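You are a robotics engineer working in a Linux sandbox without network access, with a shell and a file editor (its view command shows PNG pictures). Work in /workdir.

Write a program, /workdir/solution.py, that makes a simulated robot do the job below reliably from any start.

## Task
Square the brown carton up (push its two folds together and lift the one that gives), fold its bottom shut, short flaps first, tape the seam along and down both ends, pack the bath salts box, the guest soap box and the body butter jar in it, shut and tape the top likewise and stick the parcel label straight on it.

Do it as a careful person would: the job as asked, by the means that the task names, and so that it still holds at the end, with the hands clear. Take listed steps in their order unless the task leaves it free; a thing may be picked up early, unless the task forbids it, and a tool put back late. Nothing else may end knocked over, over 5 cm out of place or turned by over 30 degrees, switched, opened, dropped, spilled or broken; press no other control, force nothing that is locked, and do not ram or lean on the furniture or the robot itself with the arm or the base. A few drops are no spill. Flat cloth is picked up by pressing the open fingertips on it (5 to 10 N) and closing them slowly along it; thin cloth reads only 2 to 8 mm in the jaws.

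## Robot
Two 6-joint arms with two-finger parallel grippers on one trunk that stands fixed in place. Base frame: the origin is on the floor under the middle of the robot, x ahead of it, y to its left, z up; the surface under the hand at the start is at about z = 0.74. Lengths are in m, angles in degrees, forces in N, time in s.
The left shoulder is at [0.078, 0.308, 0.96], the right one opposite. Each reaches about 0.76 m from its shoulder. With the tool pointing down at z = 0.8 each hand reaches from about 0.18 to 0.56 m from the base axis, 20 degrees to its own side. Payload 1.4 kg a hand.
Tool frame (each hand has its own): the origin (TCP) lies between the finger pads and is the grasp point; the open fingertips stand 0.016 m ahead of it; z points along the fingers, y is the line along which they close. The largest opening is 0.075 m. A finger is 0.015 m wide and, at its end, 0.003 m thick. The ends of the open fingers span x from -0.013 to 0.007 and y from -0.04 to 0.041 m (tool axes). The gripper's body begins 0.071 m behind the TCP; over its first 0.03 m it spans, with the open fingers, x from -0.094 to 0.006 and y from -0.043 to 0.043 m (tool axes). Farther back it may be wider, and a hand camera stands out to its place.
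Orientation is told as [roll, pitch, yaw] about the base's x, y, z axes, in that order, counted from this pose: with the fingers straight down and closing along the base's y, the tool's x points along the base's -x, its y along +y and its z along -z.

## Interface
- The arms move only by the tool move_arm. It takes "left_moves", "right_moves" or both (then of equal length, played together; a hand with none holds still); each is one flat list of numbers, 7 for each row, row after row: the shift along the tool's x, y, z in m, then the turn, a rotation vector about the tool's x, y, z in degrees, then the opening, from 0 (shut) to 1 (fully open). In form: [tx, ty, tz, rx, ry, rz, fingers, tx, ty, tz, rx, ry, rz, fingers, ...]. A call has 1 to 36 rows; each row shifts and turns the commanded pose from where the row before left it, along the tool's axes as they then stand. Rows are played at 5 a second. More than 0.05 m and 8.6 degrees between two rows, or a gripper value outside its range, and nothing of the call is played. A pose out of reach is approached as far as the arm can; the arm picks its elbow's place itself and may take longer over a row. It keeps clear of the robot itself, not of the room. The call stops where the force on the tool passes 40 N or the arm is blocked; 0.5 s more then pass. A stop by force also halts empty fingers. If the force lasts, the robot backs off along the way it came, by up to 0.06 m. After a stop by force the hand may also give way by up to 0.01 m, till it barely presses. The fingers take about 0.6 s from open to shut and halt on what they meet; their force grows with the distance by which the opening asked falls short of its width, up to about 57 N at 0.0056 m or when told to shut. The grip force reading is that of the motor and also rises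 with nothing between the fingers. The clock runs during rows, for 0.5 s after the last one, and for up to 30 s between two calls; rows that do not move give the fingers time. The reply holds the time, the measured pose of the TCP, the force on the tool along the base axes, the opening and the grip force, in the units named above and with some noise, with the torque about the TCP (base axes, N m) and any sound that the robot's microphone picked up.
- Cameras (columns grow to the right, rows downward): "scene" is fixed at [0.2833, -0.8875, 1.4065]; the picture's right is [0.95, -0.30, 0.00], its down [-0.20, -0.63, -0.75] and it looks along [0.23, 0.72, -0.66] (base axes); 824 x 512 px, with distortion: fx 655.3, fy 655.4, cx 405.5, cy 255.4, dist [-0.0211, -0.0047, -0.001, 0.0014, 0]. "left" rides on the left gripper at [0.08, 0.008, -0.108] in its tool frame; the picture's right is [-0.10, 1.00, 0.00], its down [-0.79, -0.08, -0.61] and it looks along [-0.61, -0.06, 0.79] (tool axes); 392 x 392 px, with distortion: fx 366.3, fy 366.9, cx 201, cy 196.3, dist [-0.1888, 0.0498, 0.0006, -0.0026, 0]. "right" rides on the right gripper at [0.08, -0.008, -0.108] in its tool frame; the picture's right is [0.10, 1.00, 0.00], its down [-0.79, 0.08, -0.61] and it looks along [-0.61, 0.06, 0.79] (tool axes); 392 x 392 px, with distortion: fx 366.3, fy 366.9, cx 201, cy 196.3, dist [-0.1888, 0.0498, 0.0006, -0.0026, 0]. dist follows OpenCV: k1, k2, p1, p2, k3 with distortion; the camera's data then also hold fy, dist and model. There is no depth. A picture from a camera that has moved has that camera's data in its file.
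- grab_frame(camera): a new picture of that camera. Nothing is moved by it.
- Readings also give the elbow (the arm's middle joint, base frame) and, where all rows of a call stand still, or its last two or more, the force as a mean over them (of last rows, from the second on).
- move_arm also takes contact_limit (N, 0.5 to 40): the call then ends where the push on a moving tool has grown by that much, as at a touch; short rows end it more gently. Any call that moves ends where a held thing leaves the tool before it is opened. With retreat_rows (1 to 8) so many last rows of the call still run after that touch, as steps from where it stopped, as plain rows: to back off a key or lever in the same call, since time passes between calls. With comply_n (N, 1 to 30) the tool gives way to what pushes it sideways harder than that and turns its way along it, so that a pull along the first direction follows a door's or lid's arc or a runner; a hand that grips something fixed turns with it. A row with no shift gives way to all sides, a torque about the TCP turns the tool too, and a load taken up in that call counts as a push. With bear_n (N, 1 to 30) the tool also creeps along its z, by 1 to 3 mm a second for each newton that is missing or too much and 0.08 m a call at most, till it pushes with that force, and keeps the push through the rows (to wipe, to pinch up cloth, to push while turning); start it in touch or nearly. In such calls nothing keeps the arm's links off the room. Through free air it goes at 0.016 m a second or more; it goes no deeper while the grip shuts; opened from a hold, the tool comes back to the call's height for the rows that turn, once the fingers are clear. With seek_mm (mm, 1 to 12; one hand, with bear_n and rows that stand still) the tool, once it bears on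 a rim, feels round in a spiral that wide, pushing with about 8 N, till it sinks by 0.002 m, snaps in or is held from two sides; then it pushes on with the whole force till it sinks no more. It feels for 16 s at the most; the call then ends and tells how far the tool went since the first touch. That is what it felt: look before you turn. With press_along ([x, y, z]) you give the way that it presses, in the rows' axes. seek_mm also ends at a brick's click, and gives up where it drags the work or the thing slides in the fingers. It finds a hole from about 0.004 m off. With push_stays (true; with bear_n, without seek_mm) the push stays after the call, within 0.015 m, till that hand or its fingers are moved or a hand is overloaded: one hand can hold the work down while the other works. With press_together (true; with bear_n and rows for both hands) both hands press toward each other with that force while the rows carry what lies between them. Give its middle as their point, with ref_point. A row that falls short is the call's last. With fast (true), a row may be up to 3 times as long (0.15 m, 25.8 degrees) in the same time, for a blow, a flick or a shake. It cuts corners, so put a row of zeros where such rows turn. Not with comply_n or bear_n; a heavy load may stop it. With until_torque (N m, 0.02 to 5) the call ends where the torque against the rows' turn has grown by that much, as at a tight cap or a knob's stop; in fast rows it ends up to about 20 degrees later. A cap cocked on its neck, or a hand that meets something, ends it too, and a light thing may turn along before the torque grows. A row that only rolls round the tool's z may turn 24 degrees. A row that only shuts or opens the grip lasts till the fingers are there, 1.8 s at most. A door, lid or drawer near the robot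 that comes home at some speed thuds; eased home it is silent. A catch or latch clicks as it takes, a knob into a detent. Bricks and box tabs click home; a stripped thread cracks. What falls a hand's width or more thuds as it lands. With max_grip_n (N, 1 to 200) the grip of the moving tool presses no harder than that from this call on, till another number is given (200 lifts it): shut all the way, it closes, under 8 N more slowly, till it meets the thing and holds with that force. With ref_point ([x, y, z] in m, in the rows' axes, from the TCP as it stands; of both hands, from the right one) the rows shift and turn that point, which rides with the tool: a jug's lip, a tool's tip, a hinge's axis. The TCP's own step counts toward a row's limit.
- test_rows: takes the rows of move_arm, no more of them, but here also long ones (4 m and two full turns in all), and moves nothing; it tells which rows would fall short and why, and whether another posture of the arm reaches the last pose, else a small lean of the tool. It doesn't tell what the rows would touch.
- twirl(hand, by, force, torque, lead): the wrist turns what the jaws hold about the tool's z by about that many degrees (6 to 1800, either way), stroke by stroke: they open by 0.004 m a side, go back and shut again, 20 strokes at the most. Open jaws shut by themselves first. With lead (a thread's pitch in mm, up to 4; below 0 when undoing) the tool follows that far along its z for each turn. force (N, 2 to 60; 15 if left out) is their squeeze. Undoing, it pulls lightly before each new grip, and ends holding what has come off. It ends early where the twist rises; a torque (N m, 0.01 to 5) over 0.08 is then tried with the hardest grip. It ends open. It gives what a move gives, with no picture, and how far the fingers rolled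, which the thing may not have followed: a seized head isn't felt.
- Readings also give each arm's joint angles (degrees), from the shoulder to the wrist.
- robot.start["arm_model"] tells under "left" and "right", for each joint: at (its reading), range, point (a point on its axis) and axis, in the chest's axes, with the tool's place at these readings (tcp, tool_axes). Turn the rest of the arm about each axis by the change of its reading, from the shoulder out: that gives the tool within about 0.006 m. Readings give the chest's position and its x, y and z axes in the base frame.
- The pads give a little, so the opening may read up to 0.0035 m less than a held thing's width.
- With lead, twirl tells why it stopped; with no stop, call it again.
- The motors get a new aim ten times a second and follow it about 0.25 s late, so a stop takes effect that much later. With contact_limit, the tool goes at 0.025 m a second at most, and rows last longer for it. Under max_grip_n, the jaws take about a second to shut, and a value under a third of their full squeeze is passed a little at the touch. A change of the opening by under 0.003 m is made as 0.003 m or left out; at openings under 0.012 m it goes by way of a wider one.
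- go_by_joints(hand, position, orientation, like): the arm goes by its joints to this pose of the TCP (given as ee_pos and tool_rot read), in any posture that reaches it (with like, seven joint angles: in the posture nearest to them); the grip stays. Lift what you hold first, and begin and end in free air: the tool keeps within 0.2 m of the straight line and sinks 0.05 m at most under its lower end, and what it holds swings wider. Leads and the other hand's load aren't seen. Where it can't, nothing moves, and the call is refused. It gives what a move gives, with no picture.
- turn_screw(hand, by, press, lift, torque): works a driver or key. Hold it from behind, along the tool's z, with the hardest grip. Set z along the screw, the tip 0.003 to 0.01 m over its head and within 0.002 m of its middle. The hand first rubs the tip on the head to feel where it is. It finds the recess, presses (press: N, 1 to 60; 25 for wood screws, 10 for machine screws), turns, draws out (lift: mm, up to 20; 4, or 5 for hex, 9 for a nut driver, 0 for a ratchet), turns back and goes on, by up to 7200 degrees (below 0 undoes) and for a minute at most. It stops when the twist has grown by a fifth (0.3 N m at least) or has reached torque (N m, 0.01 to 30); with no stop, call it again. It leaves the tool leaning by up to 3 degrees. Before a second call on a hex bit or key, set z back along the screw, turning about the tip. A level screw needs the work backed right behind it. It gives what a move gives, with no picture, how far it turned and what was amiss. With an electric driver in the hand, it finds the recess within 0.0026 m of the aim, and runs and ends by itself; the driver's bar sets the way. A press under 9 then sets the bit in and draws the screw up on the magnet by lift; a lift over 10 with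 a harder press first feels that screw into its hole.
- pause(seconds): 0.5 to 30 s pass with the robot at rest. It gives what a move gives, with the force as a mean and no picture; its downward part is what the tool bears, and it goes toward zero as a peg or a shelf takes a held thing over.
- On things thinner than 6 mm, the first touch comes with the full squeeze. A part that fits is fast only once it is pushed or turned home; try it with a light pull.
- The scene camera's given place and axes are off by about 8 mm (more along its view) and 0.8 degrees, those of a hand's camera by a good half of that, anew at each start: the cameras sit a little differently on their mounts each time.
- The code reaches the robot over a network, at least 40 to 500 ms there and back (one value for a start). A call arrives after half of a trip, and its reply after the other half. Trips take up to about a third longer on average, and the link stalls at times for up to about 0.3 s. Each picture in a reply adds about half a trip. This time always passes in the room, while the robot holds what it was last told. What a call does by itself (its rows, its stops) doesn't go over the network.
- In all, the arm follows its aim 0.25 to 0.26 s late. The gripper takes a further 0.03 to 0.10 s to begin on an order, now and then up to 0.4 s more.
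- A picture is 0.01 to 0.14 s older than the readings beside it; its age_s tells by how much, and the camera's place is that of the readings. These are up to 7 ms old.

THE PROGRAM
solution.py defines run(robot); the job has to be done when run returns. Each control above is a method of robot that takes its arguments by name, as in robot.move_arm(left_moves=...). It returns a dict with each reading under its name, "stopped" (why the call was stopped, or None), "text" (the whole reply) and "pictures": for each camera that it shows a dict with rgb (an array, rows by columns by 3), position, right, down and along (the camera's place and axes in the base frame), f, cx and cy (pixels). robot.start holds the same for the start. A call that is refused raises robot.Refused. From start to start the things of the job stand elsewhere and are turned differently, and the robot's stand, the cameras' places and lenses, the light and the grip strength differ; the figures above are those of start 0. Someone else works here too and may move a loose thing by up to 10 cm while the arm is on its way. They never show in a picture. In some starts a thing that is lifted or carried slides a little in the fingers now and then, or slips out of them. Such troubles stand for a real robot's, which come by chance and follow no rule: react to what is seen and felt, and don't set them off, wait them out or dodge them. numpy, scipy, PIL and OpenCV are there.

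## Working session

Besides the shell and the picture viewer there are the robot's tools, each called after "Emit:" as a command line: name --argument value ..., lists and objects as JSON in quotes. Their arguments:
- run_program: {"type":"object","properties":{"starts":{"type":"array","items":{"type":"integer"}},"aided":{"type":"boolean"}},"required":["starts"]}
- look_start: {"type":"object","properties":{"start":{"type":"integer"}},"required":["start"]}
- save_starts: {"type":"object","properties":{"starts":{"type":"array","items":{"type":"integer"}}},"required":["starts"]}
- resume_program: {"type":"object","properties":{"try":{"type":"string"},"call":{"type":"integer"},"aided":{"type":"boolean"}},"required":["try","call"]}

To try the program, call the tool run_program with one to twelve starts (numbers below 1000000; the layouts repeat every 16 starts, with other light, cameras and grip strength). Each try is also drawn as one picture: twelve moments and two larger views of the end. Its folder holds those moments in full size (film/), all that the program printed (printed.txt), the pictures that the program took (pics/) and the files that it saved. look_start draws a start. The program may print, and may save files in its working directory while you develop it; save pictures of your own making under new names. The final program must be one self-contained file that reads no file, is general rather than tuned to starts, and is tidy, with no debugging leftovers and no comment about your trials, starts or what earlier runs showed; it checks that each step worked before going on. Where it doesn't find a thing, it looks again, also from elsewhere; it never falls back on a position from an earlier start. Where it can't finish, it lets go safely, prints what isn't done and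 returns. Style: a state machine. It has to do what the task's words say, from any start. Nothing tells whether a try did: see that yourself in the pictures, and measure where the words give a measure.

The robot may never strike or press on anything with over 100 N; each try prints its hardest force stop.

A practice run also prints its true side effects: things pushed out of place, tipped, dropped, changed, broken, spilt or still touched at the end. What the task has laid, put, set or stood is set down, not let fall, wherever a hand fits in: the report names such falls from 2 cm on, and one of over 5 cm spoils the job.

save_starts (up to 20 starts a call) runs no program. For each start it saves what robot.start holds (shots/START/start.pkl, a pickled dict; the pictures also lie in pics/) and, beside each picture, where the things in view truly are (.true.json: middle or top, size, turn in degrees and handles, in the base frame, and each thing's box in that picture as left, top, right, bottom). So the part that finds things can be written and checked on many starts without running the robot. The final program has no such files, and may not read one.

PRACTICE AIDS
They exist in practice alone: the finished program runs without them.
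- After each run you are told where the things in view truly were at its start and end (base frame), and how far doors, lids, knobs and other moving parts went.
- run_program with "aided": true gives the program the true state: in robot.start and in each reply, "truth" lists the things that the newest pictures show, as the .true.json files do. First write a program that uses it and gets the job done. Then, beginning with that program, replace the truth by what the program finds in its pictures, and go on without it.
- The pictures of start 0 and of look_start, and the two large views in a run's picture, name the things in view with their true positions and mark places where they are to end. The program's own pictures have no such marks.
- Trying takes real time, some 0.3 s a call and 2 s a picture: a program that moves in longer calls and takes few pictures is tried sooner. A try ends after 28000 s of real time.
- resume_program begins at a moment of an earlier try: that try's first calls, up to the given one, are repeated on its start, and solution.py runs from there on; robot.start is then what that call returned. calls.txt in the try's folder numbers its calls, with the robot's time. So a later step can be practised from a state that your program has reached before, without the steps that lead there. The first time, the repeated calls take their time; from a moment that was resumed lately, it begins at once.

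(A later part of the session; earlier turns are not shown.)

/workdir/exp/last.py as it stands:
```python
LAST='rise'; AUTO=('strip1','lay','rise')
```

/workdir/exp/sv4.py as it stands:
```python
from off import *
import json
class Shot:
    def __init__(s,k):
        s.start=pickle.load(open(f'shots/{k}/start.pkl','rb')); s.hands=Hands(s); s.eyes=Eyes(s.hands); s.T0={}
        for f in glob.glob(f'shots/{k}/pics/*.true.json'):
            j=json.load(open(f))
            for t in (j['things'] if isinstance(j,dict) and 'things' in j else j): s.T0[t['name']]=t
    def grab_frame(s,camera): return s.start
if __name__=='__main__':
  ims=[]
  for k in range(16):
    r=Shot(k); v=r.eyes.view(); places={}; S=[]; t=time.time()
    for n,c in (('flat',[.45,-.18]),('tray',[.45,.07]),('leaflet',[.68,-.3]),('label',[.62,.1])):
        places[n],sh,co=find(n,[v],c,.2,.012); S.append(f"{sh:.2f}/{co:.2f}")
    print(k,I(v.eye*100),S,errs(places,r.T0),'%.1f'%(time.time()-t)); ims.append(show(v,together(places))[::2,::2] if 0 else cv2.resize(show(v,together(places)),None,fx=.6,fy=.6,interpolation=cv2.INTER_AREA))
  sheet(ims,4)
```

View /workdir/v/a.png

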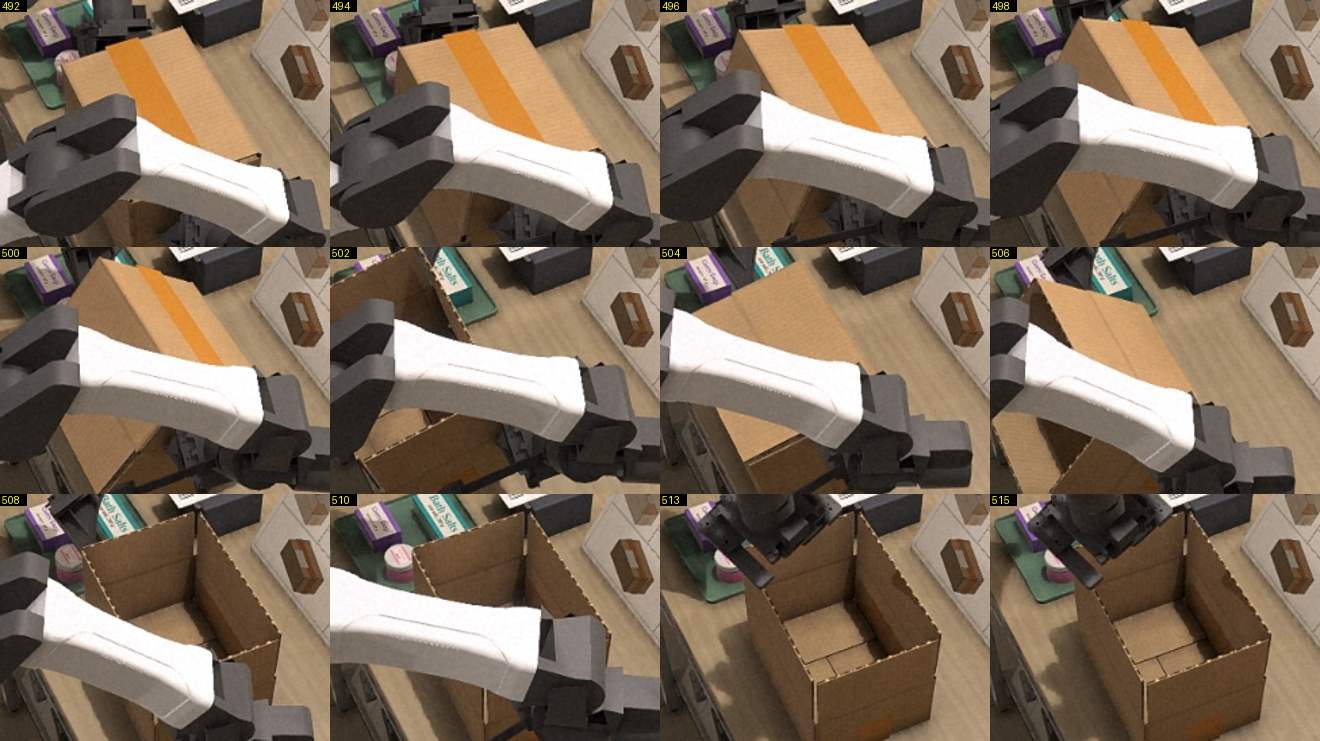

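```bash
cd /workdir; wc -l p/*.py exp/st.py exp/last.py exp/plan.py; cat p/a_geometry.py p/b_kinematics.py
```

```text
   73 p/a_geometry.py
  180 p/b_kinematics.py
  210 p/c_motion.py
  209 p/d_vision.py
  105 p/dev.py
  139 p/e_things.py
  155 p/f_eyes.py
   82 p/g_survey.py
  174 p/h_square.py
  106 p/i_flaps.py
  127 p/j_tape.py
    9 p/z_job.py
   15 exp/st.py
    1 exp/last.py
   60 exp/plan.py
 1645 total
import contextlib
import math

import cv2
import numpy as np
from scipy.optimize import least_squares
from scipy.spatial.transform import Rotation

# ---------------------------------------------------------------- geometry

UP = np.array([0.0, 0.0, 1.0])
DOWN = np.diag([-1.0, 1.0, -1.0])
TABLE = 0.74


def sind(a):
    return math.sin(math.radians(a))


def cosd(a):
    return math.cos(math.radians(a))


def norm(v):
    return float(np.linalg.norm(v))


def unit(v):
    return np.asarray(v, float) / norm(v)


def cross(a, b):
    return np.array([a[1] * b[2] - a[2] * b[1], a[2] * b[0] - a[0] * b[2], a[0] * b[1] - a[1] * b[0]], float)


def heading(a):
    return np.array([cosd(a), sind(a), 0.0])


def bearing(v):
    return math.degrees(math.atan2(v[1], v[0]))


def wrap(a, period=360):
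    return (a + period / 2) % period - period / 2


def rot(v):
    return cv2.Rodrigues(np.radians(np.asarray(v, float)))[0]


def rotvec(R):
    return np.degrees(Rotation.from_matrix(R).as_rotvec())


def aim(z, y=None, x=None):
    """Tool axes from the fingers' direction and either the closing line or the camera's side."""
    z = unit(z)
    y = cross(z, x) if y is None else np.asarray(y, float)
    y = unit(y - z * (z @ y))
    return np.column_stack([cross(y, z), y, z])


class Box:
    def __init__(self, centre, axes, half):
        self.centre, self.half = np.asarray(centre, float), np.asarray(half, float)
        self.axes = rot(axes * UP) if np.isscalar(axes) else axes

    def distance(self, points):
        d = np.abs((points - self.centre) @ self.axes) - self.half
        return np.sqrt((np.maximum(d, 0) ** 2).sum(-1)) + np.minimum(d.max(-1), 0)


# ---------------------------------------------------------------- the arms' shape and reach

LEFT, RIGHT = 1, -1
UPPER_ARM, FOREARM, FOREARM_BEND, WRIST = 0.264, 0.2522, 13.76, 0.074
TCP_FROM_WRIST = np.array([0.044, 0.0, 0.1663])
JOINT_LOW = np.array([-90.0, -25, 30, -88, 2, -118])
JOINT_HIGH = np.array([100.0, 118, 155, 88, 178, 118])
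JOINT_WEIGHTS = np.array([2, 2, 1.5, 1, 1, 0.6])
JOINT_STIFFNESS = np.array([300, 350, 250, 15, 14.5, 15])
TIP = np.array([0.0, 0.0, 0.016])
PLATFORM, MAST = Box([0, 0, 0.8], 0, [0.175, 0.44, 0.09]), Box([-0.09, 0, 1.3], 0, [0.14, 0.13, 0.5])
FINGER = np.array([(0.006, 0.0205, -0.045), (0.006, 0.0068, -0.0127), (0.005, 0.0025, 0.016), (0.004, 0, 0.016),
                   (-0.009, 0, 0.014), (-0.042, 0, -0.035)])
FOREARM_BALLS = 6
ARM_ERRORS = 27


def arm_base(side):
    return np.array([0.06, 0.3 * side, 0.96])


def inverse(side, p, R):
    """The six joint angles for a tool pose, or for many; beyond reach they run past their limits."""
    w, x, z = (p - R @ TCP_FROM_WRIST - arm_base(side)).T, R[..., 0].T, R[..., 2].T
    azimuth = np.arctan2(w[1], w[0])
    c, s = np.cos(azimuth), np.sin(azimuth)
    pitch, swing = np.arctan2(c * z[0] + s * z[1], z[2]) % math.tau, np.arcsin(np.clip(c * z[1] - s * z[0], -1, 1))
    r, h = np.hypot(w[0], w[1]) - 0.02 - WRIST * np.sin(pitch), w[2] - WRIST * np.cos(pitch)
    stretch = (r * r + h * h - UPPER_ARM ** 2 - FOREARM ** 2) / (2 * UPPER_ARM * FOREARM)
    bend = np.arccos(np.clip(stretch, -1, 0.995))
    shoulder = np.arctan2(r, h) - np.arctan2(FOREARM * np.sin(bend), UPPER_ARM + FOREARM * np.cos(bend))
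    out, lateral = c * x[0] + s * x[1], c * x[1] - s * x[0]
    roll = np.arctan2(np.cos(swing) * lateral - np.sin(swing) * (out * np.sin(pitch) + x[2] * np.cos(pitch)),
                      out * np.cos(pitch) - x[2] * np.sin(pitch))
    joints = [-side * azimuth, shoulder, bend - 3.5 * np.maximum(stretch - 0.995, 0), pitch - bend - shoulder,
              side * swing, -side * roll]
    return np.degrees(joints).T + [0, 0, FOREARM_BEND, -FOREARM_BEND, 90, 0]


def forward(side, joints):
    """Tool places, tool axes, and elbow, wrist pitch, wrist yaw and wrist motor places for rows of joint angles."""
    q = np.radians(np.atleast_2d(joints)).T[..., None]
    azimuth, pitch, swing, roll = -side * q[0], q[1] + q[2] + q[3], side * (q[4] - math.pi / 2), -side * q[5]
    out = np.hstack([np.cos(azimuth), np.sin(azimuth), 0 * azimuth])
    lateral = np.hstack([-np.sin(azimuth), np.cos(azimuth), 0 * azimuth])

    def link(a):
        return out * np.sin(a) + UP * np.cos(a)

    elbow = arm_base(side) + 0.02 * out + UPPER_ARM * link(q[1])
    wrist = elbow + FOREARM * link(q[1] + q[2] - math.radians(FOREARM_BEND))
    along, behind = link(pitch), link(pitch + math.pi / 2)
    z = np.cos(swing) * along + np.sin(swing) * lateral
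    y0 = np.cos(swing) * lateral - np.sin(swing) * along
    R = np.stack([np.cos(roll) * behind + np.sin(roll) * y0, np.cos(roll) * y0 - np.sin(roll) * behind, z], -1)
    yaw_axis = wrist + WRIST * along
    return yaw_axis + R @ TCP_FROM_WRIST, R, (elbow, wrist, yaw_axis, yaw_axis - 0.058 * behind)


def bending(side, joints):
    """How the joints may stand off their readings: one row of angles for each unknown of the calibration."""
    p, R, (_, wrist, yaw_axis, motor) = forward(side, joints)
    hand = p[0] + R[0] @ [-0.035, 0, -0.11]
    out = heading(-side * joints[0])
    levers = [0, (wrist[0] - arm_base(side)) @ out / 0.3, 0, (hand - wrist[0]) @ out / 0.12,
              side * unit(yaw_axis[0] - motor[0]) @ cross(hand - yaw_axis[0], UP) / 0.08, 0]
    angles = np.radians(joints - (JOINT_LOW + JOINT_HIGH) / 2)
    return np.vstack([2 * np.eye(6), 0.6 * np.diag(np.sin(angles)), 0.6 * np.diag(np.cos(angles)),
                      0.6 * np.diag(levers)[[1, 3, 4]]])


def calibrated(side, joints, errors):
    """The tool's true pose at these joint readings; the last six errors shift and turn the tool itself."""
    p, R, _ = forward(side, joints + errors[:-6] @ bending(side, joints))
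    return p[0] + R[0] @ (0.005 * errors[-6:-3]), R[0] @ rot(0.4 * errors[-3:])


def give(side, joints, force, at):
    """By how much the soft joints give way to a force on this point of the hand."""
    places, axes, _ = forward(side, joints + np.degrees(1e-3 * np.eye(7, 6, -1)))
    work = (places + axes @ at) @ force
    return np.degrees(1e3 * (work[1:] - work[0]) / JOINT_STIFFNESS)


def slack(joints):
    return np.minimum(joints - JOINT_LOW, JOINT_HIGH - joints)


def hand_balls(opening, tips=True):
    """Rows of (x, y, z, radius) in tool axes that outline the hand."""
    gap = 0.0375 * opening
    slices = ((0.016, 0.003, -0.008), (-0.005, 0.010, -0.027), (-0.03, 0.019, -0.05), (-0.055, 0.028, -0.07))
    balls = [(x, s * (gap + thick), z, 0) for z, thick, back in slices[0 if tips else 2:]
             for s in (-1, 1) for x in (0.006, back)]
    balls += [(-0.094, s * (gap + 0.012), -0.056, 0) for s in (-1, 1)]
    balls += [(x, y, z, 0) for x in (0.006, -0.044, -0.094) for y in (-0.045, 0, 0.045) for z in (-0.06, -0.09)]
    balls += [(-0.044, 0, -0.12, 0.032), (-0.044, 0, -0.16, 0.032)]
    balls += [(0.025, 0, -0.12, 0.005), (0.055, 0, -0.12, 0.005), (0.093, 0, -0.124, 0.02)]
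    return np.array(balls)


def arm_parts(side, p, R, opening):
    """The arm as convex pieces: (points, radius) each."""
    elbow, wrist, yaw_axis, motor = (place[0] for place in forward(side, inverse(side, p, R))[2])
    finger = np.vstack([FINGER, (0.006, 0, -0.07), (0.006, 0.03, -0.07), (-0.07, 0, -0.07), (-0.07, 0.03, -0.07)])
    finger = finger + [0, 0.0375 * opening, 0]
    slab = np.array([(x, y, z) for x in (-0.094, 0.006) for y in (-0.05, 0.05) for z in (-0.062, -0.09)])
    hand = [(finger, 0.003), (finger * [1, -1, 1], 0.003), (slab, 0.002), ([(-0.044, 0, -0.11), (-0.044, 0, -0.17)], 0.04),
            ([(0, 0, -0.12), (0.093, 0, -0.124)], 0.022)]
    limbs = [([wrist, yaw_axis, motor], 0.05), ([elbow, wrist], 0.05), ([arm_base(side), elbow], 0.055)]
    return [(p + np.array(points) @ R.T, radius) for points, radius in hand] + [(np.array(a), r) for a, r in limbs]


def arm_balls(side, joints, hand):
    """Centres and radii of balls along the forearm, the wrist and the hand, for rows of joint angles."""
    p, R, (elbow, wrist, yaw_axis, motor) = forward(side, joints)
    shares = np.linspace(0, 1, FOREARM_BALLS)[:, None]
    limbs = [elbow[:, None] + shares * (wrist - elbow)[:, None], np.stack([(wrist + yaw_axis) / 2, yaw_axis, motor], 1)]
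    centres = np.concatenate(limbs + [p[:, None] + hand[:, :3] @ R.transpose(0, 2, 1)], 1)
    return centres, np.concatenate([[0.035] * FOREARM_BALLS, [0.04, 0.04, 0.035], hand[:, 3]])


def arm_gap(ours, other):
    """Each of our balls' distance from the other arm's, less the room that the robot keeps between its arms."""
    (centres, radii), theirs = ours, other[0][0]
    squared = (centres ** 2).sum(-1)[..., None] + (theirs ** 2).sum(-1) - 2 * centres @ theirs.T
    forearm = (np.arange(len(radii)) < FOREARM_BALLS)[:, None] | (np.arange(len(theirs)) < FOREARM_BALLS)
    return (np.sqrt(np.maximum(squared, 0)) - other[1] - np.where(forearm, 0.045, 0.015)).min(-1) - radii


def clearance(side, joints, hand, boxes, other=None):
    """Each ball's distance from the table, the robot, the boxes and the other arm's balls."""
    centres, radii = arm_balls(side, joints, hand)
    d = np.min([centres[..., 2] - TABLE] + [box.distance(centres) for box in (PLATFORM, MAST, *boxes)], 0) - radii
    upper, beyond = centres[:, :1] - arm_base(side), centres[:, FOREARM_BALLS:] - arm_base(side)
    beside = beyond - upper * np.clip((beyond * upper).sum(-1, keepdims=True) / UPPER_ARM ** 2, -0.3, 1)
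    d[:, FOREARM_BALLS:] = np.minimum(d[:, FOREARM_BALLS:], np.linalg.norm(beside, axis=-1) - radii[FOREARM_BALLS:] - 0.04)
    return d if other is None else np.minimum(d, arm_gap((centres, radii), other))


def shadow(side, joints, eye, points):
    """For rows of joint angles: the share of the points that the arm hides from the eye."""
    centres, _ = arm_balls(side, joints, np.array([(-0.044, 0, -0.14, 0), (-0.044, 0, -0.07, 0), (0, 0, -0.03, 0)]))
    rays = (points - eye) / np.linalg.norm(points - eye, axis=1, keepdims=True)
    along = np.clip((centres - eye) @ rays.T, 0, np.linalg.norm(points - eye, axis=1))
    return (((centres - eye) ** 2).sum(-1)[..., None] - along ** 2 < 0.06 ** 2).any(1).mean(1)


def plan_route(side, start, goal, hand, boxes, other):
    """Joint way points from start to goal that keep clear, and by how much they fail to."""
    shares = np.linspace(0, 1, 9)[1:, None]
    ends = clearance(side, np.array([start, goal]), hand, boxes, other)
    end_places = arm_balls(side, np.array([start, goal]), hand)[0]

    def judge(vias):
        knots = np.concatenate([np.tile(start, (len(vias), 1, 1)), vias, np.tile(goal, (len(vias), 1, 1))], 1)
        legs = np.diff(knots, axis=1)
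        joints = (knots[:, :-1, None] + shares * legs[:, :, None]).reshape(-1, 6)
        places = arm_balls(side, joints, hand)[0]
        need = np.minimum(0.035, (ends[:, None] + 0.3 * np.linalg.norm(places - end_places[:, None], axis=-1)).min(0))
        room = clearance(side, joints, hand, boxes, other)
        lack = np.maximum(need - room, 0).max(1).reshape(len(vias), -1)
        hit = np.maximum(np.minimum(need - 0.01, 0.008) - room, 0).max(1).reshape(len(vias), -1)
        length = np.linalg.norm(legs * JOINT_WEIGHTS, axis=-1).sum(1)
        return length + 2000 * lack.sum(1) + 20000 * hit.sum(1), hit.max(1), lack.max(1)

    best = (start + np.array([[1 / 3], [2 / 3]]) * (goal - start))[None]
    scores = judge(best)
    if scores[2][0] > 0.003:
        random = np.random.default_rng(0)
        for spread in (35, 30, 20, 14, 9, 6, 4):
            noise = random.normal(size=(40, 2, 6)) + random.normal(size=(40, 1, 6))
            tries = best[random.integers(len(best), size=40)] + noise * spread * [0.4, 0.5, 0.6, 0.7, 0.6, 0.6]
            tries = np.concatenate([best, np.clip(tries, JOINT_LOW + 6, JOINT_HIGH - 6)])
            scores = judge(tries)
            order = np.argsort(scores[0])[:4]
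            best, scores = tries[order], [s[order] for s in scores]
    return [*best[0], goal], scores[1][0]
```

```bash
cd /workdir; cat p/c_motion.py
```

```text
# ---------------------------------------------------------------- moving

PARKED = np.array([-15.0, 8, 85, 75, 90, 0])


class Trouble(Exception):
    """A step did not go as it should."""


class Stopped(Trouble):
    """The robot ended a move by itself."""


class Slipped(Stopped):
    """What the fingers held has become thinner or is gone."""


def axes_from_reading(angles):
    return Rotation.from_euler('xyz', angles, degrees=True).as_matrix() @ DOWN


def raised(pose, height):
    return (pose[0] + height * UP, *pose[1:])


class Arm:
    def __init__(self, side, reply):
        self.side, self.name = side, 'left' if side == LEFT else 'right'
        self.load, self.weight, self.idle = np.zeros((0, 4)), 0.0, True
        self.errors, self.trim = np.zeros(ARM_ERRORS), np.zeros(6)
        self.read(reply)
        self.opening = min(self.width / 0.075, 1.0)
        self.restart()

    def read(self, reply):
        self.reading = np.array(reply[self.name + '_ee_pos']), axes_from_reading(reply[self.name + '_tool_rot'])
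        self.force, self.torque = (np.array(reply[self.name + key]) for key in ('_wrist_force', '_torque'))
        self.width = reply[self.name + '_gripper_width']
        self.joints = inverse(self.side, *self.reading)
        self.p, self.R = calibrated(self.side, self.joints, self.errors)

    def restart(self):
        self.command, self.trim = self.reading, np.zeros(6)
        self.goal = (self.p, self.R, self.opening)

    def correct(self, errors):
        self.errors = errors
        self.p, self.R = calibrated(self.side, self.joints, errors)
        self.goal = (*calibrated(self.side, inverse(self.side, *self.command) - self.trim, errors), self.opening)

    def joints_for(self, p, R):
        """The joint readings at which the tool truly has this pose."""
        R = R @ rot(-0.4 * self.errors[-3:])
        joints = inverse(self.side, p - R @ (0.005 * self.errors[-6:-3]), R)
        return joints - self.errors[:-6] @ bending(self.side, joints)

    def command_for(self, p, R):
        joints = self.joints_for(p, R) + self.trim
        if self.weight:
            joints = joints + give(self.side, joints, self.weight * UP, self.load[0, :3])
        places, axes, _ = forward(self.side, joints)
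        return places[0], axes[0]

    def shape(self, opening=None):
        return np.vstack([hand_balls(self.opening if opening is None else opening), self.load])

    def balls(self, pose=None):
        p, R, opening = pose or (self.p, self.R, self.opening)
        return arm_balls(self.side, inverse(self.side, p, R), self.shape(opening))

    def tip(self, offset=TIP):
        return self.p + self.R @ offset

    def lacks(self, p, R, hand, boxes, other=None, gap=0.012):
        """By how much each joint and each part of the arm comes too near to its limit; 2 counts as a degree or 4 mm."""
        joints = inverse(self.side, p, R)
        room = clearance(self.side, joints, hand, boxes, other)
        return np.concatenate([2 * np.maximum(4 - slack(joints - 2 * self.errors[:6]), 0).ravel(),
                               500 * np.maximum(gap - room, 0).ravel()])

    def can(self, p, R, opening, boxes, other=None, gap=0.01):
        """Which of many poses are in reach and clear."""
        p, R = np.broadcast_arrays(p[..., None], R)
        joints = inverse(self.side, p[..., 0].reshape(-1, 3), R.reshape(-1, 3, 3))
        fine = slack(joints - 2 * self.errors[:6]).min(1) > 4
        if fine.any():
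            hand = np.vstack([hand_balls(opening, tips=False), self.load])
            fine[fine] = clearance(self.side, joints[fine], hand, boxes, other).min(1) > gap
        return fine.reshape(R.shape[:-2])

    def backed(self, *shifts, boxes=(), opening=None):
        """Poses with the fingertips shifted from where they are, the hand leaning as far as its reach needs."""
        return self.fit([self.tip() + shift for shift in shifts], self.R, TIP, self.opening if opening is None else opening, boxes)

    def pressing(self, pose, force, at=TIP):
        """What to ask of the soft joints for the hand to have this pose while its point `at` pushes with this force."""
        joints = inverse(self.side, *pose[:2])
        places, axes, _ = forward(self.side, joints + give(self.side, joints, force, at))
        return places[0], axes[0], pose[2]

    def fit(self, points, wishes, offset=TIP, opening=0.0, boxes=(), weight=1.0, other=None, gap=0.012):
        """Poses, in reach and clear, that have the hand's point `offset` at the points and are nearest to the wished axes."""
        hand, poses, turn = np.vstack([hand_balls(opening, tips=False), self.load]), [], np.zeros(3)
        for point, wish in zip(points, np.broadcast_to(wishes, (len(points), 3, 3))):
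            def cost(x):
                R = wish @ rot(x)
                return np.concatenate([0.1 * x * weight, self.lacks(point - R @ offset, R, hand, boxes, other, gap)])

            turn = least_squares(cost, turn, x_scale=10, max_nfev=40, ftol=1e-3).x
            poses.append((point - wish @ rot(turn) @ offset, wish @ rot(turn), opening))
        return poses


class Hands:
    def __init__(self, robot):
        self.robot = robot
        self.left, self.right = Arm(LEFT, robot.start), Arm(RIGHT, robot.start)
        self.heard = ''

    def other(self, arm):
        return self.right if arm is self.left else self.left

    def take(self, reply):
        for arm in (self.left, self.right):
            if arm.name + '_ee_pos' in reply:
                arm.read(reply)
        self.heard += ' '.join(line for line in reply['text'].split('\n') if 'heard' in line)
        return reply

    def wait(self, seconds):
        self.take(self.robot.pause(seconds=seconds))

    def move(self, left=None, right=None, step=0.04, turn=7.5, **options):
        """Straight lines through way points (place, axes, opening); None keeps a part, and both hands keep pace."""
        ways = {arm: way if isinstance(way, list) else [way]
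                for arm, way in ((self.left, left), (self.right, right)) if way is not None}
        poses = {arm: [arm.goal] for arm in ways}
        for points in zip(*ways.values()):
            legs = []
            for arm, point in zip(ways, points):
                last = poses[arm][-1]
                p, R, opening = (old if new is None else new for old, new in zip(last, (*point, None, None)))
                legs.append((last, p - last[0], rotvec(last[1].T @ R), opening))
            count = max(1, *(math.ceil(max(norm(shift) / step, norm(spin) / turn)) for _, shift, spin, _ in legs))
            for arm, (last, shift, spin, opening) in zip(ways, legs):
                poses[arm] += [(last[0] + shift * i / count, last[1] @ rot(spin * i / count), opening)
                               for i in range(1, count + 1)]
        for first in range(1, len(poses[arm]), 30):
            self.play({arm: poses[arm][first:first + 30] for arm in ways}, options)

    def play(self, poses, options):
        moves = {}
        for arm, rows in poses.items():
            moves[arm.name + '_moves'] = flat = []
            arm.idle = False
            for p, R, opening in rows:
                (p0, R0), (p1, R1) = arm.command, arm.command_for(p, R)
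                shift, spin = R0.T @ (p1 - p0), rotvec(R0.T @ R1)
                shift, spin = shift / max(1, norm(shift) / 0.0495), spin / max(1, norm(spin) / 8.5)
                flat += [float(x) for x in (*shift, *spin, opening)]
                arm.command, arm.goal, arm.opening = (p0 + R0 @ shift, R0 @ rot(spin)), (p, R, opening), opening
        reply = self.take(self.robot.move_arm(**moves, **options))
        if reply['stopped'] or 'out of reach' in reply['text']:
            for arm in poses:
                arm.restart()
            if not reply['stopped']:
                raise Trouble('a pose was out of reach')
            raise (Slipped if 'left the tool' in reply['stopped'] else Stopped)(reply['stopped'])

    def go(self, arm, way, **options):
        self.move(**{arm.name: way}, **options)

    def route(self, arm, pose, boxes):
        """Way points to the pose through free air."""
        p, R, opening = pose
        joints = inverse(arm.side, *arm.goal[:2])
        knots, hit = plan_route(arm.side, joints, inverse(arm.side, p, R), arm.shape(max(opening, arm.opening)), boxes,
                                self.other(arm).balls())
        if hit > 0.008:
            raise Trouble('no clear way for the ' + arm.name + ' arm')
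        places, axes, _ = forward(arm.side, np.vstack([np.linspace(a, b, 40) for a, b in zip([joints, *knots], knots)]))
        way, last = [], 0
        for i in range(1, len(places) - 1):
            if norm(places[i + 1] - places[last]) > 0.04 or (axes[i + 1] * axes[last]).sum() < 1 + 2 * cosd(7.5):
                way.append((places[i], axes[i], opening))
                last = i
        return way + [pose]

    def travel(self, arm, way, boxes):
        """Through free air to the first pose of the way, and straight on to the others; an idle arm makes room."""
        other, arm.trim = self.other(arm), np.zeros(6)
        if other.idle and min(arm_gap(arm.balls(pose), other.balls()).min() for pose in way) < 0.04:
            self.park(other, boxes)
        self.go(arm, self.route(arm, way[0], boxes) + way[1:])

    def park(self, arm, boxes):
        places, axes, _ = forward(arm.side, PARKED)
        if norm(places[0] - arm.p) > 0.04:
            arm.trim = np.zeros(6)
            self.go(arm, self.route(arm, (places[0], axes[0], arm.opening), boxes))
        arm.idle = True

    def settle(self, *arms):
        """Make up for what the soft joints stay behind their command."""
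        self.wait(0.5)
        for arm in arms:
            arm.trim = arm.trim + np.clip(arm.joints_for(*arm.goal[:2]) - arm.joints, -4, 4)
        self.move(**{arm.name: [arm.goal] * 2 for arm in arms})
```

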